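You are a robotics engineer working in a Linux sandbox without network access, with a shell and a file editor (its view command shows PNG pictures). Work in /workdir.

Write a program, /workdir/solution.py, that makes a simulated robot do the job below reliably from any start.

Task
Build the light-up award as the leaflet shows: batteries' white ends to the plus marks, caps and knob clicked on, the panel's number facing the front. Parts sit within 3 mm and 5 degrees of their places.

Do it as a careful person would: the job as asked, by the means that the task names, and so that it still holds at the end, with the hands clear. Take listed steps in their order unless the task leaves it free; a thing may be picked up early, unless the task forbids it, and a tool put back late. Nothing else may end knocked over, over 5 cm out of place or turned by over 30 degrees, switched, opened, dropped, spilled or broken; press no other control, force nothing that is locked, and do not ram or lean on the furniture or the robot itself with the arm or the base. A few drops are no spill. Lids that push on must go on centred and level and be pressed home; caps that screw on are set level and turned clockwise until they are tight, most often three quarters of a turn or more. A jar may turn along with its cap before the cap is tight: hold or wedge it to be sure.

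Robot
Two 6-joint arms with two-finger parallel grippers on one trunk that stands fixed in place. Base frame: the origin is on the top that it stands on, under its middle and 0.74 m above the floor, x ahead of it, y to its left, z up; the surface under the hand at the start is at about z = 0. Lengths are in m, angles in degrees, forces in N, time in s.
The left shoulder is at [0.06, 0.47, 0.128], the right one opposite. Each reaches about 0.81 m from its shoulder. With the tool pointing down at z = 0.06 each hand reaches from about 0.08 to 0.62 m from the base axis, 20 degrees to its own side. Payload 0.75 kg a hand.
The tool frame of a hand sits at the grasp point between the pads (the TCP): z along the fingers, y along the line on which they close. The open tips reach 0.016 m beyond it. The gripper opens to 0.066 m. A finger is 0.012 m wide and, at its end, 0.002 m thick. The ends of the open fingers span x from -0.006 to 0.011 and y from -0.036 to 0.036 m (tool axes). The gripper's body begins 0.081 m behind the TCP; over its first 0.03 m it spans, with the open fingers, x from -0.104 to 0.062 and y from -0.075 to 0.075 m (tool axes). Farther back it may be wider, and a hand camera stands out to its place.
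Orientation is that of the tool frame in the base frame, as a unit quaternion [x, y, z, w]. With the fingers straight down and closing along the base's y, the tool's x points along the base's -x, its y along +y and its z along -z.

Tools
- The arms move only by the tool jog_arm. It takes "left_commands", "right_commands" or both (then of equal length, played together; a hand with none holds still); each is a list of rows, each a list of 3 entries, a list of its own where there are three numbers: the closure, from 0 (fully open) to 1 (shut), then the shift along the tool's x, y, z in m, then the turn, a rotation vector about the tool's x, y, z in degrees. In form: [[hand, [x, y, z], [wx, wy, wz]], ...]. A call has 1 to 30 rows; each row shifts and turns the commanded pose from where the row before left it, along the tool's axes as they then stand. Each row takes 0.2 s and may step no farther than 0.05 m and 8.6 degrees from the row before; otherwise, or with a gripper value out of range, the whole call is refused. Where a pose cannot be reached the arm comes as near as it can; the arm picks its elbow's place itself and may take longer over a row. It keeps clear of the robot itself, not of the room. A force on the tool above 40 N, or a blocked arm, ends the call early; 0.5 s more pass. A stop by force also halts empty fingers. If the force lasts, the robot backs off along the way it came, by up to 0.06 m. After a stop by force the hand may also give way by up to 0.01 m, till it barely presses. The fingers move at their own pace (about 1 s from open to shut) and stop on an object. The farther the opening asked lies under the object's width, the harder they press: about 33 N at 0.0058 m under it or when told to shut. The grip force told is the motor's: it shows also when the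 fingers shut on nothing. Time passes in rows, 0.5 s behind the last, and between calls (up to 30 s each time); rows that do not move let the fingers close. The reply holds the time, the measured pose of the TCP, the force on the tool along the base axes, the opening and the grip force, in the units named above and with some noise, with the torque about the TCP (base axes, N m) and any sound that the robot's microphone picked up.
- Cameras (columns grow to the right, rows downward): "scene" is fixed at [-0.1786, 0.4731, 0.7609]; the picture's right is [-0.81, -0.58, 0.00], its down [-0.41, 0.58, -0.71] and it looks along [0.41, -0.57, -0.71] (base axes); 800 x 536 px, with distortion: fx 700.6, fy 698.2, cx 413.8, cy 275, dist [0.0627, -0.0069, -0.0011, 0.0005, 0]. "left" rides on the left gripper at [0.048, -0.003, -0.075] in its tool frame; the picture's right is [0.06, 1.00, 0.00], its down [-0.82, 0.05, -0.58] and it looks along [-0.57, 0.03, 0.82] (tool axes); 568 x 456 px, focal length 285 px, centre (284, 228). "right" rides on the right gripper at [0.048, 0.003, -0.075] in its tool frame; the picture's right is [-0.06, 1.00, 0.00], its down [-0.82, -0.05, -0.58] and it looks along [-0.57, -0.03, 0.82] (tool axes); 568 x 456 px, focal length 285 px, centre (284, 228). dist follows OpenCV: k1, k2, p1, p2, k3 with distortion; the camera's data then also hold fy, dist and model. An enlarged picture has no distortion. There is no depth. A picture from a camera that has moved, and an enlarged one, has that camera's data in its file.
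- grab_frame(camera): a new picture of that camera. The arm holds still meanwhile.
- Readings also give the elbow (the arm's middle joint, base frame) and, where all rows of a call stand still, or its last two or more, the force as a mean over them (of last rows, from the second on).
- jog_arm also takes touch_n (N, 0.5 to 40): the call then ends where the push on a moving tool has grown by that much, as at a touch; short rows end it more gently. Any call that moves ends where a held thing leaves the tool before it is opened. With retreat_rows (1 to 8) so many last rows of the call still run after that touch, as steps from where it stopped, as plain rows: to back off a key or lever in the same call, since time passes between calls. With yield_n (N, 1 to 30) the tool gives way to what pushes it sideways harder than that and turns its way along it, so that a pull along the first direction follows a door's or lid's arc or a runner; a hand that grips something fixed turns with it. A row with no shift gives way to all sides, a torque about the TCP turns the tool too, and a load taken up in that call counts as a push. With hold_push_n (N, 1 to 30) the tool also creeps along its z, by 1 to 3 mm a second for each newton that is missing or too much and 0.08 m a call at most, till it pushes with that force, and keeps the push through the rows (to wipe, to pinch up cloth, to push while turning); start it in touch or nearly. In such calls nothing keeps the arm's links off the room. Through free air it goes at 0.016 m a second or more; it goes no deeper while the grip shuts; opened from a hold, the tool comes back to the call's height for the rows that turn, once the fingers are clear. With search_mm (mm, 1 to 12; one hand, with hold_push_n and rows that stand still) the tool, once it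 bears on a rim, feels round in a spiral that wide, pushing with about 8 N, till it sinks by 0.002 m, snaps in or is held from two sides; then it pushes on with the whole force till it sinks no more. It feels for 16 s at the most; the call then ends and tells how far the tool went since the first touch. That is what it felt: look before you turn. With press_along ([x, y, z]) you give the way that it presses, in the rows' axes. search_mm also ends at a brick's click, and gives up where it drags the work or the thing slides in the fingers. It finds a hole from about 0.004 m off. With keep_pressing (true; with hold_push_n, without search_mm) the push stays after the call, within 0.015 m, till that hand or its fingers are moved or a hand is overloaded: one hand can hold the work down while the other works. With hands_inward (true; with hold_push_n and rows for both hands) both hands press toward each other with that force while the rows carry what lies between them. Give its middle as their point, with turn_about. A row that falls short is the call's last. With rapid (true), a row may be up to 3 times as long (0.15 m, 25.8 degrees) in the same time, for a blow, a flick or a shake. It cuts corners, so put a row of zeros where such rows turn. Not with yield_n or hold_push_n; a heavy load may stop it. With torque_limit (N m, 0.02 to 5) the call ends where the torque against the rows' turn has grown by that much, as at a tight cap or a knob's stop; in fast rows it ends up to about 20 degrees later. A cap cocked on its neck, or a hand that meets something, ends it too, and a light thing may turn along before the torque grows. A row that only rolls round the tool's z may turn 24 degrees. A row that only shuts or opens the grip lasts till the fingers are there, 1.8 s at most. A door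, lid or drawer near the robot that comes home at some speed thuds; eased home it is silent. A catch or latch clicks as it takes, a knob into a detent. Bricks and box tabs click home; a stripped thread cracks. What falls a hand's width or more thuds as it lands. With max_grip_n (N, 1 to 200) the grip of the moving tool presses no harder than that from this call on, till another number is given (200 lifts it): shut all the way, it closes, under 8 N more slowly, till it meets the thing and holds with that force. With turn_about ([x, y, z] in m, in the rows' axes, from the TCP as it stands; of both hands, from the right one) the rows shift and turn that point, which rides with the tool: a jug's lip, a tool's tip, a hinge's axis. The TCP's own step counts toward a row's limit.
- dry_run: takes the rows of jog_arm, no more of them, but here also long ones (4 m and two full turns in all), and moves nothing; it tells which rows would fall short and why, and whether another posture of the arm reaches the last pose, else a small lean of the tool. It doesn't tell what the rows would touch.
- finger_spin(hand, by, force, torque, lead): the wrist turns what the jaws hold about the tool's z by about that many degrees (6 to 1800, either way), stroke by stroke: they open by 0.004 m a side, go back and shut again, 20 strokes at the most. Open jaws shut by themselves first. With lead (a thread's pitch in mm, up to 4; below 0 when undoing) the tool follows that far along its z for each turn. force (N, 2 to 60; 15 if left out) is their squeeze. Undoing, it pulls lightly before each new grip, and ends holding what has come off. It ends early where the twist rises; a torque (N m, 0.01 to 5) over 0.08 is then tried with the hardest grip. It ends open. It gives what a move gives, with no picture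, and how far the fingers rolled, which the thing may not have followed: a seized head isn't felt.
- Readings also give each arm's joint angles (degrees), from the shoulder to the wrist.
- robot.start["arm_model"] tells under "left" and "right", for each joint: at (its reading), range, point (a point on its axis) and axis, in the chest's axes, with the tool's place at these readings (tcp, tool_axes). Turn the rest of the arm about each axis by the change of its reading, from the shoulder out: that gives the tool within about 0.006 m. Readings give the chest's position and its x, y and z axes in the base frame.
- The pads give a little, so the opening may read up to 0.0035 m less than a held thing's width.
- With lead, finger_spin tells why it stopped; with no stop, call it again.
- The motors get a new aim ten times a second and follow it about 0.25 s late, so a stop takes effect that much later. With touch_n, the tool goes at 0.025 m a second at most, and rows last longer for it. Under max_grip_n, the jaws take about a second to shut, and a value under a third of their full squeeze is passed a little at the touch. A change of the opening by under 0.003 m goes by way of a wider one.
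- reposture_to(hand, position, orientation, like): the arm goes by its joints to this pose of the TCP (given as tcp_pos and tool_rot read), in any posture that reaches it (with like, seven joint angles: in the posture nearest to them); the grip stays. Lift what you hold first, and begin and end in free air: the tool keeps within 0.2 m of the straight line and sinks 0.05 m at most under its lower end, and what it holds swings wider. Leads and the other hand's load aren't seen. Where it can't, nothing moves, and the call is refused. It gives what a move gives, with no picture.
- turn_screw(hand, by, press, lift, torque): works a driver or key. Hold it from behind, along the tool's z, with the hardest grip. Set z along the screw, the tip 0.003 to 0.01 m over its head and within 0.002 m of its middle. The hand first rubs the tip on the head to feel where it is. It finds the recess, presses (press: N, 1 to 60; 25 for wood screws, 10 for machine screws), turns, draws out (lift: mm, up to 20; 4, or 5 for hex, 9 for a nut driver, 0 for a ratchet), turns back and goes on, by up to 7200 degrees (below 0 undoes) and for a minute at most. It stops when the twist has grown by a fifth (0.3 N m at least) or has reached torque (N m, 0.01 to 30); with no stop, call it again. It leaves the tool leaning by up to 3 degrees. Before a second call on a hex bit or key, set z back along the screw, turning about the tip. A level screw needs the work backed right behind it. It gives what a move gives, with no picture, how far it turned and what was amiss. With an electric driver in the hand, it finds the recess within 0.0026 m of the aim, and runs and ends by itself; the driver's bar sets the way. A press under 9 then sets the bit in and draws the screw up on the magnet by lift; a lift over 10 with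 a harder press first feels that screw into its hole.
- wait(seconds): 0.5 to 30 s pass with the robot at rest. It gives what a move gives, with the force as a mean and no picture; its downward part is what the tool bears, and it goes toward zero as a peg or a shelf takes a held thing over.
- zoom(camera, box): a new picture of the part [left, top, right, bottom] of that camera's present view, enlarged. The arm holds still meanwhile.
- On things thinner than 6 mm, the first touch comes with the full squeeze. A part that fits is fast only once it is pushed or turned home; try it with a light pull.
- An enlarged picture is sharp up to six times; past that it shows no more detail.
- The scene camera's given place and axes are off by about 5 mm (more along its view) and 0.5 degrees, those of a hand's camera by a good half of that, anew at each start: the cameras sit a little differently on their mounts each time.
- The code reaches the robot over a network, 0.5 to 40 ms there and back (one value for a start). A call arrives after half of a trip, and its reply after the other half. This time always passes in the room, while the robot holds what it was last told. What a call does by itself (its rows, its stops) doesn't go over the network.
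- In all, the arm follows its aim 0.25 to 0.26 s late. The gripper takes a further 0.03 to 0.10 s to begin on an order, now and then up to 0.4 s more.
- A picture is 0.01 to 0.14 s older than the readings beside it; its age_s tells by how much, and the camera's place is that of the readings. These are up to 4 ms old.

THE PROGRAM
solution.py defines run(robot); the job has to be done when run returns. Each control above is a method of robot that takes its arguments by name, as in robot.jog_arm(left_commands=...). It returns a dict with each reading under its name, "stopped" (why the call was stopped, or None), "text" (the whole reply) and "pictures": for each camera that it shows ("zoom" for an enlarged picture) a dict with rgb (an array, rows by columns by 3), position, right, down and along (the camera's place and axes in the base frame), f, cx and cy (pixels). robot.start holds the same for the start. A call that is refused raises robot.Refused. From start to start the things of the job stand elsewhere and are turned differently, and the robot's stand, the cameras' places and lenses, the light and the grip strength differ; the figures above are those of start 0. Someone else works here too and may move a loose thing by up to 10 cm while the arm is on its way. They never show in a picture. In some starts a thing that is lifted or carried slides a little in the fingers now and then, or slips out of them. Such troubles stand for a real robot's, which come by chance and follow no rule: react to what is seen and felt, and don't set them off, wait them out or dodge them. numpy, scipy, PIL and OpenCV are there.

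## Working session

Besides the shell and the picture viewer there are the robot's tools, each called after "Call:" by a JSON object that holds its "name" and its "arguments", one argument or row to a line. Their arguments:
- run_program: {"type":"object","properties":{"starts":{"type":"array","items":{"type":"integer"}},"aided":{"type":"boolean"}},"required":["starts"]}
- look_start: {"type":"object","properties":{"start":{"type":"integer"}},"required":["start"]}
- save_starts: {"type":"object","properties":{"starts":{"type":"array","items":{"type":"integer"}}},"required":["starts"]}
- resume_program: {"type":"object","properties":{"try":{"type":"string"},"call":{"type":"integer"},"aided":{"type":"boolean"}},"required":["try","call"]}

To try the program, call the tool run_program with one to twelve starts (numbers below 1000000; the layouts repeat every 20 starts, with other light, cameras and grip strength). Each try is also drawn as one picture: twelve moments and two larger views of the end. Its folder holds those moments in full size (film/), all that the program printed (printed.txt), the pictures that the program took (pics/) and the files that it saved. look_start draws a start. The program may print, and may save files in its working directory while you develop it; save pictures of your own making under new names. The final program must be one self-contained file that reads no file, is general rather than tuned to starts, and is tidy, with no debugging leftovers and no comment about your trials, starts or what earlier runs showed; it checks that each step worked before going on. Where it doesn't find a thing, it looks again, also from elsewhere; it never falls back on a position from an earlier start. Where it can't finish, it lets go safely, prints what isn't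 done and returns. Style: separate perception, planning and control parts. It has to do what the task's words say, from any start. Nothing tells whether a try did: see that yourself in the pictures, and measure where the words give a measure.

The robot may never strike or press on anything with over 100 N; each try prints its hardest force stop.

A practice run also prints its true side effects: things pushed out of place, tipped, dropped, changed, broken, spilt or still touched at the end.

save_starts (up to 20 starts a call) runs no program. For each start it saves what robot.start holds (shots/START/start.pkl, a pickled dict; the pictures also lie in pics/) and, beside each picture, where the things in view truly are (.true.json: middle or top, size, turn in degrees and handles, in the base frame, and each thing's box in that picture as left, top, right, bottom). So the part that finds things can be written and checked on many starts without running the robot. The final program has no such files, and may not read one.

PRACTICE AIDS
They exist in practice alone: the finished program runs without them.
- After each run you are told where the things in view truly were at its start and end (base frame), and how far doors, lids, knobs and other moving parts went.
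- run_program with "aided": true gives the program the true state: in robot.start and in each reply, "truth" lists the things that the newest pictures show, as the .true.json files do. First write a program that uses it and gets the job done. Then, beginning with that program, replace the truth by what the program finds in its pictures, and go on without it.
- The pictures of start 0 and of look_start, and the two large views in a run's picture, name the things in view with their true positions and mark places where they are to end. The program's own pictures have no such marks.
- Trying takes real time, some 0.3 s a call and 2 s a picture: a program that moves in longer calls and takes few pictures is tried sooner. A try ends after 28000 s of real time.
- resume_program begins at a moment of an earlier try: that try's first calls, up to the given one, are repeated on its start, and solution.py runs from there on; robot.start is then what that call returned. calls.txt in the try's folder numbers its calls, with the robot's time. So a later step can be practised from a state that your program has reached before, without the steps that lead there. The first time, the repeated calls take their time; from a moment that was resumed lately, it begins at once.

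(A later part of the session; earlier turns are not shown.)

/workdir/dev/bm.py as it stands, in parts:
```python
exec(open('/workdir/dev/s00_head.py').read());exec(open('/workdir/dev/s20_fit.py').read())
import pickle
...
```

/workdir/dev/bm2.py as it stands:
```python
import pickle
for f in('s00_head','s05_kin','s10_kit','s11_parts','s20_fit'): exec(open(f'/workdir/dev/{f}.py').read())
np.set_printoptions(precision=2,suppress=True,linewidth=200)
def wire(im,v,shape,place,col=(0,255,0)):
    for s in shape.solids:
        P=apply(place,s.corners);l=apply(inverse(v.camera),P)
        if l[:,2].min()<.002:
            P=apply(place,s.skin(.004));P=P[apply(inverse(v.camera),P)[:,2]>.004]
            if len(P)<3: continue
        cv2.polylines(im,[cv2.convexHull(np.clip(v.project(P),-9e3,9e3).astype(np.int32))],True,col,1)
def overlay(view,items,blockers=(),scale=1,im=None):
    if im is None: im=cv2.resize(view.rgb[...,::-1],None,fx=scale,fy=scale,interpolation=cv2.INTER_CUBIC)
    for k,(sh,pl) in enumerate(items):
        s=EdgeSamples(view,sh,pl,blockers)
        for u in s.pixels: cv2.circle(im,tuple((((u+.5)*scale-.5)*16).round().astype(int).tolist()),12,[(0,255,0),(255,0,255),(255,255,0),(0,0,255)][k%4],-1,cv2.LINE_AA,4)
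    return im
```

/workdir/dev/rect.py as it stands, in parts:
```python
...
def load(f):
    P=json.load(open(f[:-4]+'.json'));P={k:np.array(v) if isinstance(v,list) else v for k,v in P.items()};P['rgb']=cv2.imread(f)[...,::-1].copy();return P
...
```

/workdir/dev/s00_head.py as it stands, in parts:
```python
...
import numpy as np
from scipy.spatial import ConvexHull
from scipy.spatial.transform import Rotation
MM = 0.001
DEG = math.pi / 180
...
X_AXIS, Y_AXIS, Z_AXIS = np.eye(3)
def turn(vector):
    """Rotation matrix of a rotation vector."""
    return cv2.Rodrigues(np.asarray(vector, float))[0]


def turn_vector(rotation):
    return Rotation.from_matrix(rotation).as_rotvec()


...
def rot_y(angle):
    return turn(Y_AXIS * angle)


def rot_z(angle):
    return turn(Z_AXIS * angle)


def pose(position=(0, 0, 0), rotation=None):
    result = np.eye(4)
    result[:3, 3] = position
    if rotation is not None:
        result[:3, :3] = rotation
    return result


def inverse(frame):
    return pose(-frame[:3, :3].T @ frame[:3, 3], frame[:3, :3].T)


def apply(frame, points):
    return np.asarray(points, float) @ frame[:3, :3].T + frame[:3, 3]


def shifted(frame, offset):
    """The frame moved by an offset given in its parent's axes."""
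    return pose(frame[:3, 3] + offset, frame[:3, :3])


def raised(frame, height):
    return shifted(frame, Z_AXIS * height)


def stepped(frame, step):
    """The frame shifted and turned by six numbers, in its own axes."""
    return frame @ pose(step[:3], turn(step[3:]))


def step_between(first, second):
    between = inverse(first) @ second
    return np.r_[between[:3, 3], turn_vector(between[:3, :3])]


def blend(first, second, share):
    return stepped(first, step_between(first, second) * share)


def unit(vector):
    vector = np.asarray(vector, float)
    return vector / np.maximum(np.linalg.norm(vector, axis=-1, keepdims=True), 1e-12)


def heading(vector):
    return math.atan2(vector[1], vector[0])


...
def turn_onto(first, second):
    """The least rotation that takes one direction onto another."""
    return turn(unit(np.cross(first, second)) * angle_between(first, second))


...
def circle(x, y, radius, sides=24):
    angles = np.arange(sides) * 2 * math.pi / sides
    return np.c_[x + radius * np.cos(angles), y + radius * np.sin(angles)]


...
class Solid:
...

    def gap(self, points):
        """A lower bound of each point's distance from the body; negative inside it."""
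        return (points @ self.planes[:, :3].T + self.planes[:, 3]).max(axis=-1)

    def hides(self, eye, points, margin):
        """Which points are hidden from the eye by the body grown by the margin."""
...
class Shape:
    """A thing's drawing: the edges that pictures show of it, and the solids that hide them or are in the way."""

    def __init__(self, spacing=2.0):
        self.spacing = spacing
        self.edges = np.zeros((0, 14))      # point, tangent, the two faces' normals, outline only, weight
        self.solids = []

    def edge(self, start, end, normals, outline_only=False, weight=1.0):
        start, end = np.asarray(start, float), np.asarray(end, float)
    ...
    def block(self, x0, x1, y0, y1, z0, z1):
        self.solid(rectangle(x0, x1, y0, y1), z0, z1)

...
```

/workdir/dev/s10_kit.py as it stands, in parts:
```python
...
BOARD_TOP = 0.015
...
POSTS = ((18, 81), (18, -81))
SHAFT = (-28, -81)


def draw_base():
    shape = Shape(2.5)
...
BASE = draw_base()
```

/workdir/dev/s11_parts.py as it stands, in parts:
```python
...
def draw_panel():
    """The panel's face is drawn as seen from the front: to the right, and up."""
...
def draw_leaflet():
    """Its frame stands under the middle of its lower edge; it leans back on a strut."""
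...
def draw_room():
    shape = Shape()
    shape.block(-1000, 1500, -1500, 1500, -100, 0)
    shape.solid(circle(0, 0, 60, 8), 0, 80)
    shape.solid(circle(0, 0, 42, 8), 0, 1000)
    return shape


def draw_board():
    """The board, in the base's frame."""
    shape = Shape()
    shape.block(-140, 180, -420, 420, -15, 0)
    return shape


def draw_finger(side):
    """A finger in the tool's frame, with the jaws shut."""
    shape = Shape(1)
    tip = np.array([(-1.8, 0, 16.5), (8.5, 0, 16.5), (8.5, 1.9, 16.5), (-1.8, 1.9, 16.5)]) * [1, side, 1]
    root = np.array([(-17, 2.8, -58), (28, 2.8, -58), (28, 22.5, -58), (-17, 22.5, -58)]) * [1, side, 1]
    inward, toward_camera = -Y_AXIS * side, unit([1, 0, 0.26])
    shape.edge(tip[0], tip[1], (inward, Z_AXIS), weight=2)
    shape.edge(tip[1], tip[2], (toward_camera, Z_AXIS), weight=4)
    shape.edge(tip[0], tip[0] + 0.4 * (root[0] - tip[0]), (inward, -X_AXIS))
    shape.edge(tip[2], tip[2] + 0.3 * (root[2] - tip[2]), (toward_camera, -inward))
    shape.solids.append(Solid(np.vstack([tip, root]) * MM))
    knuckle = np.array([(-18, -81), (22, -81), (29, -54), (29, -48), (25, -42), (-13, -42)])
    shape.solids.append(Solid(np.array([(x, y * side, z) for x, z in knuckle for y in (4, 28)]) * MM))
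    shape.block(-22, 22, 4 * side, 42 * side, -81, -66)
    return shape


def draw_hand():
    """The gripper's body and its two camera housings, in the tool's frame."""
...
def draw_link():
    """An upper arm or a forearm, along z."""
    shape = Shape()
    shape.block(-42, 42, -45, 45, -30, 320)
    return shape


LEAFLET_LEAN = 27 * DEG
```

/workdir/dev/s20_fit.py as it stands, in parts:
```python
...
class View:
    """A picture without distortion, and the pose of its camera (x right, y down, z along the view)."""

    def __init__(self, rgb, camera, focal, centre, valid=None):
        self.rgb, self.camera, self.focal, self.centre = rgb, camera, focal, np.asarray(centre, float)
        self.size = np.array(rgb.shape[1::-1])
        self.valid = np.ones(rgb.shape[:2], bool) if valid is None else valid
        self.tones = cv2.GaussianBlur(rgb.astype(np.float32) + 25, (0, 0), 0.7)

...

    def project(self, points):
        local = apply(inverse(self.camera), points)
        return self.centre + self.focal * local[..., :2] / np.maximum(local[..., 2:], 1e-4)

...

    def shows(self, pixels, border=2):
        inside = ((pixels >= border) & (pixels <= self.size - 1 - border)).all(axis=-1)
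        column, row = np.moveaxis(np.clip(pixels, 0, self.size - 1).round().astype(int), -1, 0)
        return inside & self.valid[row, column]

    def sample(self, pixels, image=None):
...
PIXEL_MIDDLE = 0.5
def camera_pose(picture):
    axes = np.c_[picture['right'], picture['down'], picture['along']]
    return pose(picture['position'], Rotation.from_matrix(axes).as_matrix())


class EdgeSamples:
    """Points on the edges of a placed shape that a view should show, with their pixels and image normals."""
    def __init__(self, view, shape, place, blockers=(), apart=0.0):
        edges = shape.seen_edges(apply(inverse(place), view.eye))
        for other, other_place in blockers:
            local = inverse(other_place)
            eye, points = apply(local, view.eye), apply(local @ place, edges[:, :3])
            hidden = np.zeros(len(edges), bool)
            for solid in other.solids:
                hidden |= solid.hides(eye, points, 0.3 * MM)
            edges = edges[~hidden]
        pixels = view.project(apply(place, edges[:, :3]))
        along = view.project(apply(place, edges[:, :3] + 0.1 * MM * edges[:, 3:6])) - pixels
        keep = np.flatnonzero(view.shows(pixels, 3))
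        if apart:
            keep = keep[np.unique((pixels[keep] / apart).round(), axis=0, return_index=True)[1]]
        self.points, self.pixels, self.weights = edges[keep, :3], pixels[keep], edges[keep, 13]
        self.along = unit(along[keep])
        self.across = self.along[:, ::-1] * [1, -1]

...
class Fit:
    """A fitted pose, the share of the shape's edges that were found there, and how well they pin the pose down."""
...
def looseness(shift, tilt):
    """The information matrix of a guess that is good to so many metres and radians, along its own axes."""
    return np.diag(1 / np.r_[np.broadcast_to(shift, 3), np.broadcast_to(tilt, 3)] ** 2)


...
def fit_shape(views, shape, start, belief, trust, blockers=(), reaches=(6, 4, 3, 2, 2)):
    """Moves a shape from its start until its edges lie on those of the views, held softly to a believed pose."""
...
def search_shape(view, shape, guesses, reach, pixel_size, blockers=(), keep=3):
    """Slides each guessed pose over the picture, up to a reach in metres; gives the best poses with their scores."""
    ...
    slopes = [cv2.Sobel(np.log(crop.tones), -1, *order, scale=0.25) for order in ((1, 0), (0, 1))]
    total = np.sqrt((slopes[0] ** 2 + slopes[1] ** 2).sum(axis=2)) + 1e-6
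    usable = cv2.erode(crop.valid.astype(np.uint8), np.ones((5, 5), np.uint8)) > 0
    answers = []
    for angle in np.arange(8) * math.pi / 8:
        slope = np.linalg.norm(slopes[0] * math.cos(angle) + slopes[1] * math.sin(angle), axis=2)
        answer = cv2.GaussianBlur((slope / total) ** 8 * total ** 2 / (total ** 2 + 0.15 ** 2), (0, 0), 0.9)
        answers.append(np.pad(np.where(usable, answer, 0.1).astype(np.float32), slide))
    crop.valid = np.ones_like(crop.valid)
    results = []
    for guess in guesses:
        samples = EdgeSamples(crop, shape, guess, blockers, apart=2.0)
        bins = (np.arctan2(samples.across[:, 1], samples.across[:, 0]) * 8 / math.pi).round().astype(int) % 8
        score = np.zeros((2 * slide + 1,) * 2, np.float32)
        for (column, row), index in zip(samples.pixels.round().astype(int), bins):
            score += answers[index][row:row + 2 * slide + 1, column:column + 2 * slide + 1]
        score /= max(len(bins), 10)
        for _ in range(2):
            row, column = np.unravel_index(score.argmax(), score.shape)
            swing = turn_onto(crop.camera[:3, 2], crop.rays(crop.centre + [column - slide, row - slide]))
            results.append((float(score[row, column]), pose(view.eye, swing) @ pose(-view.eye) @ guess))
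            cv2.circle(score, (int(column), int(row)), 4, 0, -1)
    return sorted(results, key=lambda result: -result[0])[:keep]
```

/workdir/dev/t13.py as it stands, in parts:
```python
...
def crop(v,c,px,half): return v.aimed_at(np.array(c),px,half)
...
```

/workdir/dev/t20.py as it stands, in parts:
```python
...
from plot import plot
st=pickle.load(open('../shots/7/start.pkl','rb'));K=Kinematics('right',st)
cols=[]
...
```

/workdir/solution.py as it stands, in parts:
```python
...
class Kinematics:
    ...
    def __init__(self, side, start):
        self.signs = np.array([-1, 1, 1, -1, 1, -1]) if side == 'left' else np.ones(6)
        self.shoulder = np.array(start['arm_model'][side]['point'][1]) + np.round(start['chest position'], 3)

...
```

```bash
cd /workdir/dev; python - <<'E'
s=open('s11_parts.py').read()
s=s.replace('''    shape.block(-140, 180, -420, 420, -15, 0)
''','''    shape.block(*BOARD, -15, 0)
    for y in (-190, -300):
        shape.block(34, 116, y - 5, y + 5, 0, 8)
    for x, y in itertools.product((-23, -39, -73, -89), (183, 217)):
        shape.block(x - 2, x + 2, y - 3.5, y + 3.5, 0, 4)
''').replace('"""The board, in the base\'s frame."""','"""The board with its rails and pegs, in the base\'s frame."""')
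s=s.replace('''    shape = Shape()
    shape.block(-1000''','''    """The table, the robot's mast and the feet of its arms."""
    shape = Shape()
    shape.block(-1000''').replace('''    shape.solid(circle(0, 0, 42, 8), 0, 1000)
''','''    shape.solid(circle(0, 0, 42, 8), 0, 1000)
    for y in (-470, 470):
        shape.solid(circle(60, y, 108, 8), 0, 22)
        shape.solid(circle(60, y, 70, 8), 0, 170)
''')
s=s.replace("(-17, 2.8, -58), (28, 2.8, -58)","(-17, 3.4, -58), (28, 3.4, -58)")
s=s.replace("LEAFLET_LEAN = 27 * DEG\n",'''ROOM, BOARD_SHAPE, HAND, LINK = draw_room(), draw_board(), draw_hand(), draw_link()
FINGERS = {side: draw_finger(side) for side in (-1, 1)}
FINGERTIPS = np.array([3.4, 0, 16.5]) * MM       # midway between the fingers' ends
FULL_OPENING = 0.066
DOWN = rot_y(math.pi)


def fingers_at(tool, opening):
    return [(finger, tool @ pose([0, side * opening / 2, 0])) for side, finger in FINGERS.items()]
''')
open('s11_parts.py','w').write(s)
s=open('s10_kit.py').read()
s=s.replace("SHAFT = (-28, -81)\n","SHAFT = (-28, -81)\nBOARD = (-140, 180, -420, 420)\nLEAFLET_LEAN = 27 * DEG\n")
open('s10_kit.py','w').write(s)

s=open('s20_fit.py').read()
s=s.replace('''    def __init__(self, rgb, camera, focal, centre, valid=None):
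        self.rgb, self.camera, self.focal, self.centre = rgb, camera, focal, np.asarray(centre, float)
        self.size = np.array(rgb.shape[1::-1])
        self.valid = np.ones(rgb.shape[:2], bool) if valid is None else valid
''','''    def __init__(self, rgb, camera, focal, centre, valid=None, riders=()):
        self.rgb, self.camera, self.focal, self.centre = rgb, camera, focal, np.asarray(centre, float)
        self.size = np.array(rgb.shape[1::-1])
        self.valid = np.ones(rgb.shape[:2], bool) if valid is None else valid
        self.riders = list(riders)       # shapes that stand in the way, placed in the camera's frame
''')
s=s.replace('''    def project(self, points):''','''    def add_riders(self, riders):
        self.riders += riders
        covered = np.zeros(self.valid.shape, np.uint8)
        for shape, place in riders:
            for solid in shape.solids:
                points = solid.ahead_of(place, 3 * MM)
                if len(points) > 2:
                    pixels = np.clip(self.centre + self.focal * points[:, :2] / points[:, 2:], -2e4, 2e4)
                    cv2.fillConvexPoly(covered, cv2.convexHull(pixels.astype(np.int32)), 1)
        self.valid = self.valid & (cv2.dilate(covered, np.ones((5, 5), np.uint8)) == 0)

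    def hidden(self, points, blockers=()):
        """Which points lie behind the riders or the given placed shapes."""
        hidden = np.zeros(len(points), bool)
        for shape, place in [(shape, self.camera @ place) for shape, place in self.riders] + list(blockers):
            local = inverse(place)
            eye, local_points = apply(local, self.eye), apply(local, points)
            for solid in shape.solids:
                hidden |= solid.hides(eye, local_points, 0.4 * MM)
        return hidden

    def project(self, points):''')
s=s.replace('''    def shows(self, pixels, border=2):
        inside = ((pixels >= border) & (pixels <= self.size - 1 - border)).all(axis=-1)
        column, row = np.moveaxis(np.clip(pixels, 0, self.size - 1).round().astype(int), -1, 0)
        return inside & self.valid[row, column]
''','''    def frames(self, pixels, border=2):
        return ((pixels >= border) & (pixels <= self.size - 1 - border)).all(axis=-1)

    def shows(self, pixels, border=2):
        column, row = np.moveaxis(np.clip(pixels, 0, self.size - 1).round().astype(int), -1, 0)
        return self.frames(pixels, border) & self.valid[row, column]

    def pixel_size(self, point):
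        return max((point - self.eye) @ self.camera[:3, 2], 1 * MM) / self.focal

    def coarser(self, point, pixel_size):
        """The picture scaled down until a pixel covers about that much at a point."""
        factor = round(pixel_size / self.pixel_size(point))
        if factor < 2:
            return self
        columns, rows = self.size // factor
        rgb = cv2.resize(self.rgb[:rows * factor, :columns * factor], (columns, rows), interpolation=cv2.INTER_AREA)
        return View(rgb, self.camera, self.focal / factor, (self.centre + 0.5) / factor - 0.5,
                    self.valid[::factor, ::factor][:rows, :columns], self.riders)
''')
s=s.replace('''        for other, other_place in blockers:
            local = inverse(other_place)
            eye, points = apply(local, view.eye), apply(local @ place, edges[:, :3])
            hidden = np.zeros(len(edges), bool)
            for solid in other.solids:
                hidden |= solid.hides(eye, points, 0.3 * MM)
            edges = edges[~hidden]
        pixels =''','''        edges = edges[view.frames(view.project(apply(place, edges[:, :3])), 3)]
        edges = edges[~view.hidden(apply(place, edges[:, :3]), blockers)]
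        pixels =''')
s=s.replace("        keep = np.flatnonzero(view.shows(pixels, 3))\n        if apart:\n            keep = keep[np.unique((pixels[keep] / apart).round(), axis=0, return_index=True)[1]]\n",
"        keep = np.unique((pixels / apart).round(), axis=0, return_index=True)[1] if apart else slice(None)\n")
s=s.replace("    crop.valid = np.ones_like(crop.valid)\n","")
s=s.replace("        for (column, row), index in zip(samples.pixels.round().astype(int), bins):","        for (column, row), index in zip(samples.pixels.round().astype(int), bins):")
open('s20_fit.py','w').write(s)

s=open('s00_head.py').read()
s=s.replace('''    def gap(self, points):''','''    def ahead_of(self, place, depth):
        """The corners of that part of the placed body which lies beyond a depth along z."""
        corners = apply(place, self.corners)
        far, near = corners[corners[:, 2] > depth], corners[corners[:, 2] <= depth]
        cuts = far[:, None] + (near - far[:, None]) * (far[:, None, 2:] - depth) / (far[:, None, 2:] - near[:, 2:])
        return np.vstack([far, cuts.reshape(-1, 3)])

    def gap(self, points):''')
open('s00_head.py','w').write(s)
E
cat > s05_kin.py <<'E'


class Arm:
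    """One arm's joints (waist, shoulder, elbow, forearm roll, wrist pitch, wrist roll; signed as the right arm's),
    and its calibration: what to add to the joints' readings, and where the camera sits on the tool."""

    UPPER_ARM = np.array([0.0595, 0.0, 0.3])
    FOREARM = 0.3
    WRIST = 0.1997
    LOWEST = np.array([-170, -100, 14, -170, -100, -170]) * DEG
    HIGHEST = np.array([170, 66, 170, 170, 122, 170]) * DEG

    def __init__(self, side, start):
        self.signs = np.array([-1, 1, 1, -1, 1, -1]) if side == 'left' else np.ones(6)
        self.shoulder = np.array(start['arm_model'][side]['point'][1]) + np.round(start['chest position'], 3)
        self.offsets = np.zeros(6)
        self.mount = np.eye(4)

    def from_reading(self, angles):
        return np.delete(angles, 2) * DEG * self.signs

    def chain(self, joints):
        """Where each joint is, where its axis points, and the tool's pose."""
        waist = rot_z(joints[0])
        upper = waist @ rot_y(joints[1])
        fore = upper @ rot_y(joints[2])
        rolled = fore @ rot_z(joints[3])
        tool = rolled @ rot_y(joints[4]) @ rot_z(joints[5])
        elbow = self.shoulder + upper @ self.UPPER_ARM
        wrist = elbow + fore[:, 2] * self.FOREARM
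        points = np.array([self.shoulder, self.shoulder, elbow, wrist, wrist, wrist])
        axes = np.array([Z_AXIS, waist[:, 1], waist[:, 1], fore[:, 2], rolled[:, 1], tool[:, 2]])
        return points, axes, pose(wrist + tool[:, 2] * self.WRIST, tool)

    def tool(self, joints):
        return self.chain(joints)[2]

    def rates(self, joints, point=(0, 0, 0)):
        """How a point that rides with the tool shifts, and how the tool turns, for a unit turn of each joint."""
        points, axes, tool = self.chain(joints)
        return np.vstack([np.cross(axes, apply(tool, point) - points).T, axes.T])

    def refined(self, joints, tool, trust):
        """Joint angles corrected to agree with a reading of the tool's pose."""
        rates = self.rates(joints)
        weighted = rates.T @ trust
        return joints + np.linalg.solve(weighted @ rates + np.eye(6) / (0.04 * DEG) ** 2,
                                        weighted @ difference(self.tool(joints), tool))

    def solve(self, tool):
        """The elbow-up joints for a tool pose, or None where the arm is too short; limits are not looked at."""
        wrist = tool[:3, 3] - tool[:3, 2] * self.WRIST - self.shoulder
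        upper, crank = np.linalg.norm(self.UPPER_ARM), math.atan2(self.UPPER_ARM[0], self.UPPER_ARM[2])
        cosine = (wrist @ wrist - upper ** 2 - self.FOREARM ** 2) / (2 * upper * self.FOREARM)
        if abs(cosine) > 1:
            return None
        bend = math.acos(cosine)
        lean = (math.atan2(math.hypot(*wrist[:2]), wrist[2])
                - math.atan2(self.FOREARM * math.sin(bend), upper + self.FOREARM * cosine))
        hand = (rot_z(heading(wrist)) @ rot_y(lean + bend)).T @ tool[:3, :3]
        return np.array([heading(wrist), lean - crank, bend + crank, heading(hand[:, 2]),
                         math.acos(np.clip(hand[2, 2], -1, 1)), math.atan2(hand[2, 1], -hand[2, 0])])

    def leeway(self, joints):
        """How far the joint nearest to a limit is from it; below zero where the pose is out of reach."""
        if joints is None:
            return -1.0
        read = joints - self.offsets
        straight_wrist, straight_elbow = read[4] - 20 * DEG, read[2] - 26 * DEG
        return min((read - self.LOWEST).min(), (self.HIGHEST - read).min(), straight_wrist, straight_elbow)

    def reach(self, tool, leeway=0.0):
        joints = self.solve(tool)
        return joints if self.leeway(joints) >= leeway else None
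E
python - <<'E'
s=open('/workdir/dev/s00_head.py').read()
s=s.replace('''def blend(first''','''def difference(first, second, point=(0, 0, 0)):
    """From one frame to another: the shift of a point that rides with them, and the turn, in the parent's axes."""
    return np.r_[apply(second, point) - apply(first, point), turn_vector(second[:3, :3] @ first[:3, :3].T)]


def blend(first''')
open('/workdir/dev/s00_head.py','w').write(s)
E
cat > s30_plan.py <<'E'


# ======================================================================================================================
# Planning: clearance, routes and places to look from
# ======================================================================================================================

HORIZON = 0.04       # clearances beyond this all count the same
TRAVEL_CLEARANCE = 0.02
HAND_SKIN = HAND.skin(14 * MM)
FINGER_SKINS = {side: np.vstack([finger.solids[0].skin(4 * MM), finger.skin(10 * MM)])
                for side, finger in FINGERS.items()}


class Obstacles:
    """Placed shapes that are in the way, and those that are to be given a wide berth."""

    def __init__(self, placed, shunned=()):
        solids = [(solid, place, berth) for group, berth in ((placed, 0.0), (shunned, 0.025))
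                  for shape, place in group for solid in shape.solids]
        self.planes = [solid.planes @ inverse(place) - [0, 0, 0, berth] for solid, place, berth in solids]
        self.low = np.array([apply(place, solid.corners).min(axis=0) - berth for solid, place, berth in solids])
        self.high = np.array([apply(place, solid.corners).max(axis=0) + berth for solid, place, berth in solids])

    def gap(self, points, radius=0.0, least=HORIZON):
        """How near balls around the points come to anything, if that is nearer than the least so far."""
        apart = np.maximum(self.low - points.max(axis=0), points.min(axis=0) - self.high).max(axis=1) - radius
        for index in np.argsort(apart):
            if apart[index] >= least:
                break
            planes = self.planes[index]
            gap = (points @ planes[:, :3].T + planes[:, 3]).max(axis=1).min() - radius
            least = min(least, max(gap, apart[index]))
        return least


class Mover:
    """An arm among obstacles, with its jaws at some opening and perhaps a load (points in the tool's frame)."""

    def __init__(self, arm, obstacles, opening, load=None):
        self.arm, self.obstacles, self.load = arm, obstacles, load
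        self.fingers = [skin + [0, side * opening / 2, 0] for side, skin in FINGER_SKINS.items()]

    def clearance(self, joints, enough=HORIZON):
        points, _, tool = self.arm.chain(joints)
        least = self.obstacles.gap(np.linspace(points[2], points[3], 6), 0.055, enough)
        least = self.obstacles.gap(apply(tool, HAND_SKIN), 0.003, least)
        for skin in self.fingers + ([] if self.load is None else [self.load]):
            least = self.obstacles.gap(apply(tool, skin), 0.0, least)
        return least

    def exits(self, joints):
        """Ways up from a posture into free air: straight up, back along the fingers, or by the shoulder."""
        tool, needed = self.arm.tool(joints), min(self.clearance(joints), 0.008) - 0.002
        lever = np.linalg.norm(tool[:2, 3] - self.arm.shoulder[:2])
        styles = (lambda rise: self.arm.reach(raised(tool, rise), -3 * DEG),
                  lambda rise: self.arm.reach(tool @ pose([0, 0, -rise]), -3 * DEG),
                  lambda rise: joints - np.eye(6)[1] * rise / max(lever, 0.3))
        found = [[joints]] if self.clearance(joints) >= TRAVEL_CLEARANCE else []
        for style in styles:
            path = [joints]
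            for count in range(1, 17):
                after = style(count * 0.015)
                if after is None or np.abs(after - path[-1]).max() > 25 * DEG:
                    break
                clearance = self.clearance(after)
                if clearance < needed:
                    break
                path = path + [after]
                if clearance >= TRAVEL_CLEARANCE and count in (1, 2, 3, 5, 7, 10, 13, 16):
                    found.append(path)
        return found

    def crossing(self, first, last, needed):
        """The joints turned evenly from one posture to another, or None if that comes too near to something."""
        reach = np.array([0.6, 0.6, 0.5, 0.25, 0.25, 0.15])
        count = math.ceil(max(np.linalg.norm((last - first) * reach) / 0.025, 1))
        path = list(np.linspace(first, last, count + 1)[1:])
        middle_first = sorted(range(count - 1), key=lambda index: abs(index - count / 2))
        return path if all(self.clearance(path[index], needed) >= needed for index in middle_first) else None

    def route(self, start, goal):
        """Legs of a path that keeps clear of everything, each a list of postures; None if there is none."""
        needed = min(self.clearance(start), self.clearance(goal), TRAVEL_CLEARANCE)
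        near = np.abs(goal - start).max() < 12 * DEG
        direct = self.crossing(start, goal, 0.8 * needed if near else TRAVEL_CLEARANCE)
        if direct:
            return [direct]
        pairs = sorted(itertools.product(self.exits(start), self.exits(goal)),
                       key=lambda pair: len(pair[0]) + len(pair[1]))
        for out, back in pairs:
            across = self.crossing(out[-1], back[-1], TRAVEL_CLEARANCE)
            if across:
                return [leg for leg in (out[1:], across, back[-2::-1]) if leg]
        return None


def straight_path(arm, start, goal, step=0.01):
    """Postures that take the tool straight to a goal, or None if one is out of reach."""
    first = arm.tool(start)
    between = step_between(first, goal)
    count = math.ceil(max(np.linalg.norm(between[:3]) / step, np.linalg.norm(between[3:]) / (4 * DEG), 1))
    path = [arm.reach(blend(first, goal, share), -4 * DEG) for share in np.arange(1, count + 1) / count]
    return None if any(joints is None for joints in path) else path


CLEAR_RAY = unit([-0.2, 0, 1])      # in the tool's axes: the middle of what a hand's camera sees above the fingertips


def looking_at(arm, target, ray, yaw, distance):
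    """The tool pose from which the hand's camera sees a target along a ray, with the picture turned by a yaw."""
    upright = rot_z(yaw) @ DOWN
    rotation = turn_onto(upright @ CLEAR_RAY, ray) @ upright
    return pose(target - unit(ray) * distance - rotation @ arm.mount[:3, 3], rotation)


def survey_poses(arm):
    """High poses from which a hand's camera sees its half of the table."""
    side = np.sign(arm.shoulder[1])
    rows = ((0.13, 0.15), (0.27, 0.2), (0.41, 0.26), (0.56, 0.29))
    poses = []
    for (y, eye_y), order in (((0.4, 0.38), 1), ((0.11, 0.17), -1)):
        for x, eye_x in rows[::order]:
            ray = np.array([x - eye_x, 0, -0.37])
            tool = looking_at(arm, np.array([x, side * eye_y, 0]), ray, 0.0, np.linalg.norm(ray))
            poses.append(tool)
    return poses


def calibration_poses(arm, target):
    """An endless, varied series of poses that show the base from well above it."""
    chance = np.random.default_rng(0)
    for _ in range(3000):
        ray = np.r_[chance.uniform(-0.8, 0.8, 2), -1]
        tool = looking_at(arm, target, ray, chance.uniform(-100, 100) * DEG, chance.uniform(0.22, 0.32))
        if tool[2, 3] > 0.185 and arm.reach(tool, 3 * DEG) is not None:
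            yield tool
E
cat > s40_hand.py <<'E'


# ======================================================================================================================
# Control: one soft arm with its gripper and camera
# ======================================================================================================================

class Setback(Exception):
    """A step did not go as planned; the job looks again and repeats it."""


class Hand:
    """Moves an arm in true poses: it keeps track of the command and of the joints' friction."""

    PLAY = np.array([0.3, 2.1, 0.7, 0.4, 0.55, 0.4]) * DEG       # a turning joint trails its command by half of this
    STIFFNESS = np.array([90, 430, 400, 80, 73, 20])            # N m / rad
    SHOULDER_FRICTION = 1.7                                     # N m, as it shows in the force reading
    STEERING_GROUPS = ([3, 4, 5], [0, 3, 4, 5], [0, 2, 3, 4, 5])

    def __init__(self, robot, side):
        self.robot, self.side = robot, side
        self.arm = Arm(side, robot.start)
        self.sounds = []
        self.take(robot.start)
        self.command = self.reading.copy()
        self.way = np.zeros(6)
        self.droop = np.array([0, 0.3, 0.2, 0, 0, 0]) * DEG
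        self.closure = 0.0
        self.given_mount = inverse(self.arm.tool(self.reading)) @ camera_pose(robot.start['pictures'][side])
        self.arm.mount = self.given_mount.copy()
        self.held, self.hold = None, None       # the thing in the fingers, and its pose in the tool's frame

    # ---- readings

    def take(self, reply):
        """Keeps a reply's readings; joints and pose, each rounded, together give finer joint angles."""
        tool = pose(reply[f'{self.side}_tcp_pos'], Rotation.from_quat(reply[f'{self.side}_tool_rot']).as_matrix())
        self.reading = self.arm.refined(self.arm.from_reading(reply[f'{self.side}_joint angles']), tool,
                                        looseness(0.07 * MM, 0.05 * DEG))
        self.width = reply[f'{self.side}_width']
        self.force = np.array(reply.get(f'{self.side}_mean force', reply[f'{self.side}_force']))
        self.sounds += [str(value) for name, value in reply.items() if 'sound' in name or 'heard' in name]

    @property
    def joints(self):
        return self.reading + self.arm.offsets

    @property
    def tool(self):
        return self.arm.tool(self.joints)

    @property
    def bearing(self):
        """The force with which the tool bears down on something, beyond what the shoulder's friction explains."""
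        lever = self.arm.rates(self.joints)[:3, 1]
        return (-lever @ self.force - self.SHOULDER_FRICTION) / max(abs(lever[2]), 0.1)

    def body(self):
        points, _, tool = self.arm.chain(self.joints)
        links = [(LINK, pose(start, turn_onto(Z_AXIS, end - start))) for start, end in (points[1:3], points[2:4])]
        return [(HAND, tool)] + fingers_at(tool, self.width) + links

    # ---- pictures

    def look(self, box=None):
        if box is None:
            picture = self.robot.grab_frame(camera=self.side)['pictures'][self.side]
        else:
            picture = self.robot.zoom(camera=self.side, box=box)['pictures']['zoom']
        self.reading = self.arm.refined(self.reading, camera_pose(picture) @ inverse(self.given_mount),
                                        looseness(0.01 * MM, 0.005 * DEG))
        return HandView(picture, self.arm, self.reading, self.width)

    # ---- moves

    def send(self, commands, rest=1, **options):
        """Plays a list of commanded postures as rows, then so many rows that stand still."""
        rows, tool = [], self.arm.tool(self.command)
        for joints in commands:
            goal = self.arm.tool(joints)
            step = step_between(tool, goal)
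            count = math.ceil(max(np.linalg.norm(step[:3]) / 0.045, np.linalg.norm(step[3:]) / (8.4 * DEG), 1e-6))
            for part in [blend(tool, goal, (index + 1) / count) for index in range(count)]:
                step = step_between(tool, part)
                rows.append([self.closure, step[:3].tolist(), (step[3:] / DEG).tolist()])
                tool = part
            self.command = joints
        rows += [[self.closure, [0, 0, 0], [0, 0, 0]]] * rest
        for first in range(0, len(rows), 30):
            reply = self.robot.jog_arm(**{f'{self.side}_commands': rows[first:first + 30]}, **options)
            self.take(reply)
            trouble = reply['stopped'] or next((text for name, text in reply.items() if 'out of reach' in name), None)
            if trouble:
                self.start_afresh()
                raise Setback(f'the {self.side} arm stopped: {trouble}')

    def start_afresh(self):
        """After a move that was cut short, makes the arm's command agree with where it is."""
        tool = self.arm.tool(self.reading)
        self.command, self.way = self.reading.copy(), np.zeros(6)
        try:
            self.take(self.robot.reposture_to(hand=self.side, position=tool[:3, 3].tolist(),
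                                              orientation=Rotation.from_matrix(tool[:3, :3]).as_quat().tolist()))
        except self.robot.Refused:
            pass

    def follow(self, *legs):
        """Runs along lists of postures, pausing between them, each joint commanded ahead by what friction takes."""
        commands, before = [], self.joints
        for leg in legs:
            for joints in leg:
                self.way = np.where(np.abs(joints - before) > 0.05 * DEG, np.sign(joints - before), self.way)
                commands.append(joints - self.arm.offsets - self.droop + 0.45 * self.way * self.PLAY)
                before = joints
            commands.append(commands[-1])
        self.send(commands)
        if self.bearing < 2:
            self.droop += 0.2 * np.clip(self.joints - before, -DEG, DEG)

    def slide(self, goal):
        path = straight_path(self.arm, self.joints, goal)
        if path is None:
            raise Setback(f'the {self.side} arm cannot reach its goal')
        self.follow(path)

    def nudge(self, change):
        """Turns joints by small amounts; one that turns back is first taken through most of its friction."""
        way = np.sign(change)
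        turning_back = (way != 0) & (way != self.way)
        self.way = np.where(way != 0, way, self.way)
        self.send([self.command + change + 0.55 * turning_back * way * self.PLAY])

    def open_to(self, width):
        self.closure = float(np.clip(1 - width / FULL_OPENING, 0, 1))
        self.send([], rest=2)
E
cat > s25_cal.py <<'E'


# ======================================================================================================================
# Perception: calibrating the arms on the base
# ======================================================================================================================

class HandView(View):
    """A picture of a hand's camera, with the joint readings from which its pose follows."""

    def __init__(self, picture, arm, reading, opening):
        super().__init__(picture['rgb'], None, picture['f'], np.array([picture['cx'], picture['cy']]) - PIXEL_MIDDLE)
        self.arm, self.reading, self.opening = arm, reading, opening
        self.repose()

    def repose(self):
        self.tool = self.arm.tool(self.reading + self.arm.offsets)
        self.camera = self.tool @ self.arm.mount
        self.riders, self.valid = [], np.ones_like(self.valid)
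        self.add_riders(fingers_at(inverse(self.arm.mount), self.opening))


def whitener(information, shift, tilt):
    """Scales a pose error to standard deviations, given a fit's information and a floor of doubt."""
    return np.linalg.cholesky(np.linalg.inv(np.linalg.inv(information) + np.linalg.inv(looseness(shift, tilt)))).T


def sight_fingers(views):
    """The camera's pose on the tool as the open fingers show it, and the whitener of its error."""
    both = Shape()
    both.edges = np.vstack([finger.edges + np.r_[place[:3, 3], np.zeros(11)]
                            for finger, place in fingers_at(np.eye(4), views[0].opening)])
    mount = views[0].arm.mount
    plain = [View(view.rgb, mount, view.focal, view.centre) for view in views]
    starts = [pose(np.array([x, y, 0]) * MM) for x in (-4, 0, 4) for y in (-4, 0, 4)]
    trust = looseness(4 * MM, 0.4 * DEG)
    best = max((fit_shape(plain[::2], both, start, np.eye(4), trust, reaches=(12, 8, 6, 4, 3)) for start in starts),
               key=lambda fit: fit.support)
    fit = fit_shape(plain, both, best.place, np.eye(4), trust, reaches=(3, 2, 2))
    return inverse(fit.place) @ mount, whitener(fit.information, 0.4 * MM, 0.3 * DEG)


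class Calibration:
    """Solves for both arms' joint offsets and camera mounts, and for the base's place, from sightings of the base."""

    DOUBT = np.r_[[2 * DEG] * 6, [3 * MM] * 3, [0.3 * DEG] * 3]
    BASE_DOUBT = np.array([0.05, 0.05, 10 * DEG])

    def __init__(self, arms, base):
        self.arms, self.given_mounts = arms, [arm.mount.copy() for arm in arms]
        self.first_guess = pose([*base[:2, 3], BOARD_TOP], rot_z(heading(base[:3, 0])))
        self.base = self.first_guess
        self.sightings, self.fingers = [], {}
        self.unknowns = np.zeros(27)

    def add(self, view, fit):
        self.sightings.append((self.arms.index(view.arm), view.reading, inverse(view.camera) @ fit.place,
                               whitener(fit.information, 0.4 * MM, 0.08 * DEG)))

    def unpack(self, unknowns):
        x, y, yaw = unknowns[24:] * self.BASE_DOUBT
        values = unknowns[:24].reshape(2, 12) * self.DOUBT
        mounts = [stepped(np.eye(4), value[6:]) @ given for value, given in zip(values, self.given_mounts)]
        return values[:, :6], mounts, self.first_guess @ pose([x, y, 0], rot_z(yaw))

    def errors(self, unknowns):
        offsets, mounts, base = self.unpack(unknowns)
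        errors = [unknowns]
        for index, reading, seen, scale in self.sightings:
            camera = self.arms[index].tool(reading + offsets[index]) @ mounts[index]
            errors.append(scale @ step_between(camera @ seen, base))
        for arm, (mount, scale) in self.fingers.items():
            errors.append(scale @ step_between(np.eye(4), mount @ inverse(mounts[self.arms.index(arm)])))
        return np.concatenate(errors)

    def solve(self):
        for loss in ('linear', 'cauchy'):
            self.unknowns = least_squares(self.errors, self.unknowns, loss=loss, f_scale=3, max_nfev=6).x
        offsets, mounts, self.base = self.unpack(self.unknowns)
        for arm, offset, mount in zip(self.arms, offsets, mounts):
            arm.offsets, arm.mount = offset, mount
E
sed -i 's/^from scipy.spatial import ConvexHull/from scipy.optimize import least_squares\nfrom scipy.spatial import ConvexHull/' s00_head.py
cat >> s20_fit.py <<'E'


def match_shape(view, shape, guesses, reach, trust, blockers=(), tries=3):
    """Finds a shape near one of the guessed poses: by sliding, then by a coarse fit, then by a fine one."""
    middle = apply(guesses[0], shape.corners().mean(axis=0))
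    pixel_size = max(0.4 * shape.spacing * MM, view.pixel_size(middle))
    coarse = view.coarser(middle, pixel_size)
    fits = []
    for _, start, guess in search_shape(view, shape, guesses, reach, pixel_size, blockers, tries):
        fits.append((fit_shape([coarse], shape, start, guess, trust, blockers, reaches=(6, 4, 3, 2, 2)), guess))
    fit, guess = max(fits, key=lambda pair: pair[0].support)
    if coarse is view:
        return fit
    fine = fit_shape([view.coarser(middle, pixel_size / 3)], shape, fit.place, guess, trust, blockers, (5, 3, 3))
    return Fit(fine.place, fit.support, fit.count, fine.information)
E
python - <<'E'
s=open('/workdir/dev/s20_fit.py').read()
s=s.replace("pose(view.eye, swing) @ pose(-view.eye) @ guess))","pose(view.eye, swing) @ pose(-view.eye) @ guess, guess))")
s=s.replace("        samples = EdgeSamples(crop, shape, guess, blockers, apart=2.0)\n","        samples = EdgeSamples(crop, shape, guess, blockers, apart=2.0)\n")
open('/workdir/dev/s20_fit.py','w').write(s)
E
cat > p5.py <<'E'
import pickle
def run(robot):
    np.set_printoptions(precision=2,suppress=True,linewidth=200)
    H=[Hand(robot,'left'),Hand(robot,'right')];truth={}
    for t in robot.start['truth']: truth.setdefault(t['name'],t)
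    bd=truth['light kit board']['centre'];B=pose([bd[0]-.02,bd[1],.015])
    t=truth['light-up award leaflet'];LF=pose([*t['centre'][:2],0],rot_z((t['yaw']+90)*DEG))@pose([-.0965,0,0])
    things=[(ROOM,np.eye(4)),(draw_leaflet(),LF),(draw_panel(),shifted(B,[.135,.25,0]))]
    def go(h,T):
        o=H[1-H.index(h)];legs=Mover(h.arm,Obstacles(things,o.body()),h.width).route(h.joints,h.arm.solve(T))
        if legs is None: print('no route');return False
        h.follow(*legs);return True
    park=lambda h:go(h,pose([.27,np.sign(h.arm.shoulder[1])*.47,.28],DOWN))
    views=[];out=[]
    for h in H: park(h)
    scene=robot.grab_frame(camera='scene')['pictures']['scene']
    cal=Calibration([h.arm for h in H],B)
    def sight(v,wide):
        ray=unit(cal.base[:3,3]-v.eye)
        gs=[pose(cal.base[:3,3]+ray*d,turn(ray*x*DEG)@cal.base[:3,:3]) for x in((0,-3,3,-6,6) if wide else (0,-2,2)) for d in((0,-.01,.01) if wide else (0,))]
        f=match_shape(v,BASE,gs,.045 if wide else .02,looseness(.03,.1))
        if f.support>.7 and f.count>300: cal.add(v,f)
        return '%.2f/%d'%(f.support,f.count)
    for h in H:
        vs=[]
        for T in survey_poses(h.arm):
            if go(h,T): vs.append(h.look())
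        cal.fingers[h.arm]=sight_fingers(vs);cal.solve();s=[]
        for k,T in zip(range(9),calibration_poses(h.arm,B[:3,3])):
            if go(h,T):
                vs.append(h.look());s.append(sight(vs[-1],k<3))
                if k in(2,8): cal.solve()
        views+=vs;park(h);print(h.side,s,cal.fingers[h.arm][0][:3,3]*1e3)
    e=cal.errors(cal.unknowns);print('rms',np.sqrt((e[27:]**2).mean()),np.abs(e).max(),(cal.base[:3,3]-B[:3,3])*1e3,heading(cal.base[:3,0])/DEG)
    for h in H: print(h.arm.offsets/DEG,h.arm.mount[:3,3]*1e3)
    pickle.dump(dict(views=[(H[0].arm is v.arm,dict(rgb=v.rgb,f=v.focal,cx=v.centre[0]+.5,cy=v.centre[1]+.5),v.reading,v.opening) for v in views],arms=[(h.arm.offsets,h.arm.mount,h.given_mount) for h in H],base=cal.base,scene=scene,truth=robot.start['truth'],start={k:v for k,v in robot.start.items() if k in('arm_model','chest position')}),open('log.pkl','wb'))
E
cat > t22.py <<'E'
from bm2 import *
for f in('s25_cal','s30_plan','s40_hand'): exec(open(f'/workdir/dev/{f}.py').read())
import time
st=pickle.load(open('../shots/7/start.pkl','rb'))
class R: start=st
H=[Hand(R,'left'),Hand(R,'right')];print(len(HAND_SKIN),len(FINGER_SKINS[1]))
for h in H:
    q=h.joints;o=H[1-H.index(h)]
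    for T in [pose([.27,np.sign(h.arm.shoulder[1])*.47,.28],DOWN)]+survey_poses(h.arm):
        t=time.time();m=Mover(h.arm,Obstacles([(ROOM,np.eye(4))],o.body()),.066);g=h.arm.solve(T);r=m.route(q,g)
        print(T[:3,3],g/DEG,round(h.arm.leeway(g)/DEG),round(m.clearance(g),3),r and [len(l) for l in r],round(time.time()-t,2));q=g
    h.reading=h.arm.solve(pose([.27,np.sign(h.arm.shoulder[1])*.47,.28],DOWN))
    t=time.time();v=HandView(st['pictures'][h.side],h.arm,h.reading,.066);m,w=sight_fingers([v,v]);print(m[:3,3]*1e3,h.arm.mount[:3,3]*1e3,time.time()-t)
E
python t22.py
```

```text
572 695
[0.27 0.47 0.28] [  0.   -27.24 106.14   0.   101.09   0.  ] 21 0.04 [24] 0.01
[0.18 0.38 0.29] [-27.19 -31.26 109.01  -7.2  114.95 -29.5 ] 7 0.04 [13] 0.0
[0.25 0.38 0.29] [-24.45 -27.02 103.12  -0.26 104.44 -24.51] 18 0.04 [4] 0.0
[0.32 0.38 0.31] [-21.03 -20.89  96.98   3.85  93.84 -20.43] 28 0.04 [5] 0.0
[0.36 0.38 0.32] [-21.26 -21.26  96.92   8.86  81.14 -20.83] 41 0.04 [3] 0.0
[0.36 0.17 0.32] [-53.24   4.05  70.41  19.64  90.08 -50.52] 32 0.04 [20] 0.0
[0.32 0.17 0.31] [-52.91   4.28  70.48   8.66  98.61 -51.11] 23 0.04 [3] 0.0
[0.25 0.17 0.29] [-57.41  -0.14  77.39  -0.52 103.07 -57.52] 19 0.04 [5] 0.0
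[0.18 0.17 0.29] [-60.5   -2.93  83.66 -13.02 106.08 -63.37] 16 0.04 [4] 0.0
[ 47.17  -2.22 -73.25] [ 47.98  -3.95 -74.85] 0.04625415802001953
[ 0.27 -0.47  0.28] [  0.   -27.24 106.14   0.   101.09   0.  ] 21 0.04 [43] 0.01
[ 0.18 -0.38  0.29] [ 27.51 -31.17 108.9    7.28 114.93  29.85] 7 0.04 [13] 0.0
[ 0.25 -0.38  0.29] [ 24.75 -26.95 103.03   0.26 104.46  24.81] 18 0.04 [4] 0.0
[ 0.32 -0.38  0.31] [ 21.3  -20.84  96.9   -3.9   93.89  20.69] 28 0.04 [5] 0.0
[ 0.36 -0.38  0.32] [ 21.54 -21.22  96.86  -8.97  81.2   21.09] 41 0.04 [3] 0.0
[ 0.36 -0.17  0.32] [ 53.37   4.22  70.16 -19.68  90.19  50.61] 32 0.04 [20] 0.0
[ 0.32 -0.17  0.31] [53.04  4.45 70.21 -8.68 98.72 51.22] 23 0.04 [3] 0.0
[ 0.25 -0.17  0.29] [ 57.53   0.05  77.12   0.52 103.15  57.64] 19 0.04 [5] 0.0
[ 0.18 -0.17  0.29] [ 60.6   -2.74  83.39  13.04 106.13  63.5 ] 16 0.04 [4] 0.0
[ 53.3    2.35 -77.33] [ 47.82   2.81 -74.63] 0.033277273178100586
```

```bash
cd /workdir/dev; cat s00_head.py s05_kin.py s10_kit.py s11_parts.py s20_fit.py s25_cal.py s30_plan.py s40_hand.py p5.py > ../solution.py
```

```text
(no output)
```

Call:
{"name": "run_program", "arguments": {
  "starts": [106,109],
  "aided": true
}}

```text
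start 106: the program ran to its end; ended at 155 s after 76 calls; force stops 0; side effects: none; picture: runs/008_start106/film.png
truly, at the start (base frame, m): led bar middle [0.574, 0.209, 0.007], turned 77.0 degrees; slotted cover middle [0.432, -0.386, 0.034], turned 139.0 degrees; engraved panel middle [0.492, 0.15, 0.082], turned -90.0 degrees; teal battery middle [0.263, -0.087, 0.022], turned 162.0 degrees; teal battery middle [0.397, 0.174, 0.022], turned -139.0 degrees; dome cap middle [0.277, -0.164, 0.022], turned 89.0 degrees; dome cap middle [0.292, -0.34, 0.022], turned -90.0 degrees; dimmer knob middle [0.292, -0.41, 0.023], turned -90.0 degrees; light base middle [0.357, -0.1, 0.038], turned -90.0 degrees; light kit board middle [0.377, -0.1, 0.019], turned -90.0 degrees; light-up award leaflet middle [0.661, -0.088, 0.133], turned -92.0 degrees
truly, at the end (base frame, m): led bar middle [0.574, 0.209, 0.007], turned 77.0 degrees; slotted cover middle [0.432, -0.386, 0.034], turned 139.0 degrees; engraved panel middle [0.492, 0.15, 0.082], turned -90.0 degrees; teal battery middle [0.263, -0.087, 0.022], turned 162.0 degrees; teal battery middle [0.397, 0.174, 0.022], turned -139.0 degrees; dome cap middle [0.277, -0.164, 0.022], turned 89.0 degrees; dome cap middle [0.292, -0.34, 0.022], turned -90.0 degrees; dimmer knob middle [0.292, -0.41, 0.023], turned -90.0 degrees
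left ['0.92/984', '0.93/975', '0.93/940', '0.89/948', '0.93/934', '0.92/1021', '0.93/870', '0.93/964', '0.94/999'] [ 49.54  -1.81 -74.39]
right ['0.94/973', '0.94/931', '0.95/964', '0.95/1025', '0.90/1006', '0.91/908', '0.94/974', '0.94/986', '0.96/958'] [ 50.12  -1.65 -78.3 ]
rms 0.8985532956000002 3.8569463821094754 [7.09 0.81 0.  ] 0.013693122364809835
[-0.68  0.55 -0.59  1.92 -1.79 -1.8 ] [ 48.85  -1.42 -75.77]
[ 0.54  0.49 -0.66 -1.11 -1.6   0.37] [ 48.18  -1.45 -79.14]

start 109: the program crashed; ended at 0 s after 0 calls; force stops 0; side effects: none; picture: runs/008_start109/film.png
truly, at the start (base frame, m): led bar middle [0.427, 0.41, 0.023], turned 48.0 degrees; slotted cover middle [0.451, -0.119, 0.034], turned 94.0 degrees; engraved panel middle [0.492, 0.35, 0.082], turned -90.0 degrees; teal battery middle [0.22, 0.246, 0.022], turned -14.0 degrees; teal battery middle [0.155, 0.274, 0.007], turned -73.0 degrees; dome cap middle [0.285, -0.034, 0.022], turned -119.0 degrees; dome cap middle [0.304, -0.085, 0.022], turned 82.0 degrees; dimmer knob middle [0.304, -0.22, 0.023], turned 149.0 degrees; light base middle [0.357, 0.1, 0.038], turned -90.0 degrees; light kit board middle [0.377, 0.1, 0.019], turned -90.0 degrees
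truly, at the end (base frame, m): led bar middle [0.427, 0.41, 0.023], turned 48.0 degrees; slotted cover middle [0.451, -0.119, 0.034], turned 94.0 degrees; engraved panel middle [0.492, 0.35, 0.082], turned -90.0 degrees; teal battery middle [0.22, 0.246, 0.022], turned -14.0 degrees; teal battery middle [0.155, 0.274, 0.007], turned -73.0 degrees; dome cap middle [0.285, -0.034, 0.022], turned -119.0 degrees; dome cap middle [0.304, -0.085, 0.022], turned 82.0 degrees; dimmer knob middle [0.304, -0.22, 0.023], turned 149.0 degrees; light base middle [0.357, 0.1, 0.038], turned -90.0 degrees; light kit board middle [0.377, 0.1, 0.019], turned -90.0 degrees
Traceback (most recent call last):
  File "solution.py", line 1104, in run
    t=truth['light-up award leaflet'];LF=pose([*t['centre'][:2],0],rot_z((t['yaw']+90)*DEG))@pose([-.0965,0,0])
      ~~~~~^^^^^^^^^^^^^^^^^^^^^^^^^^
KeyError: 'light-up award leaflet'
```

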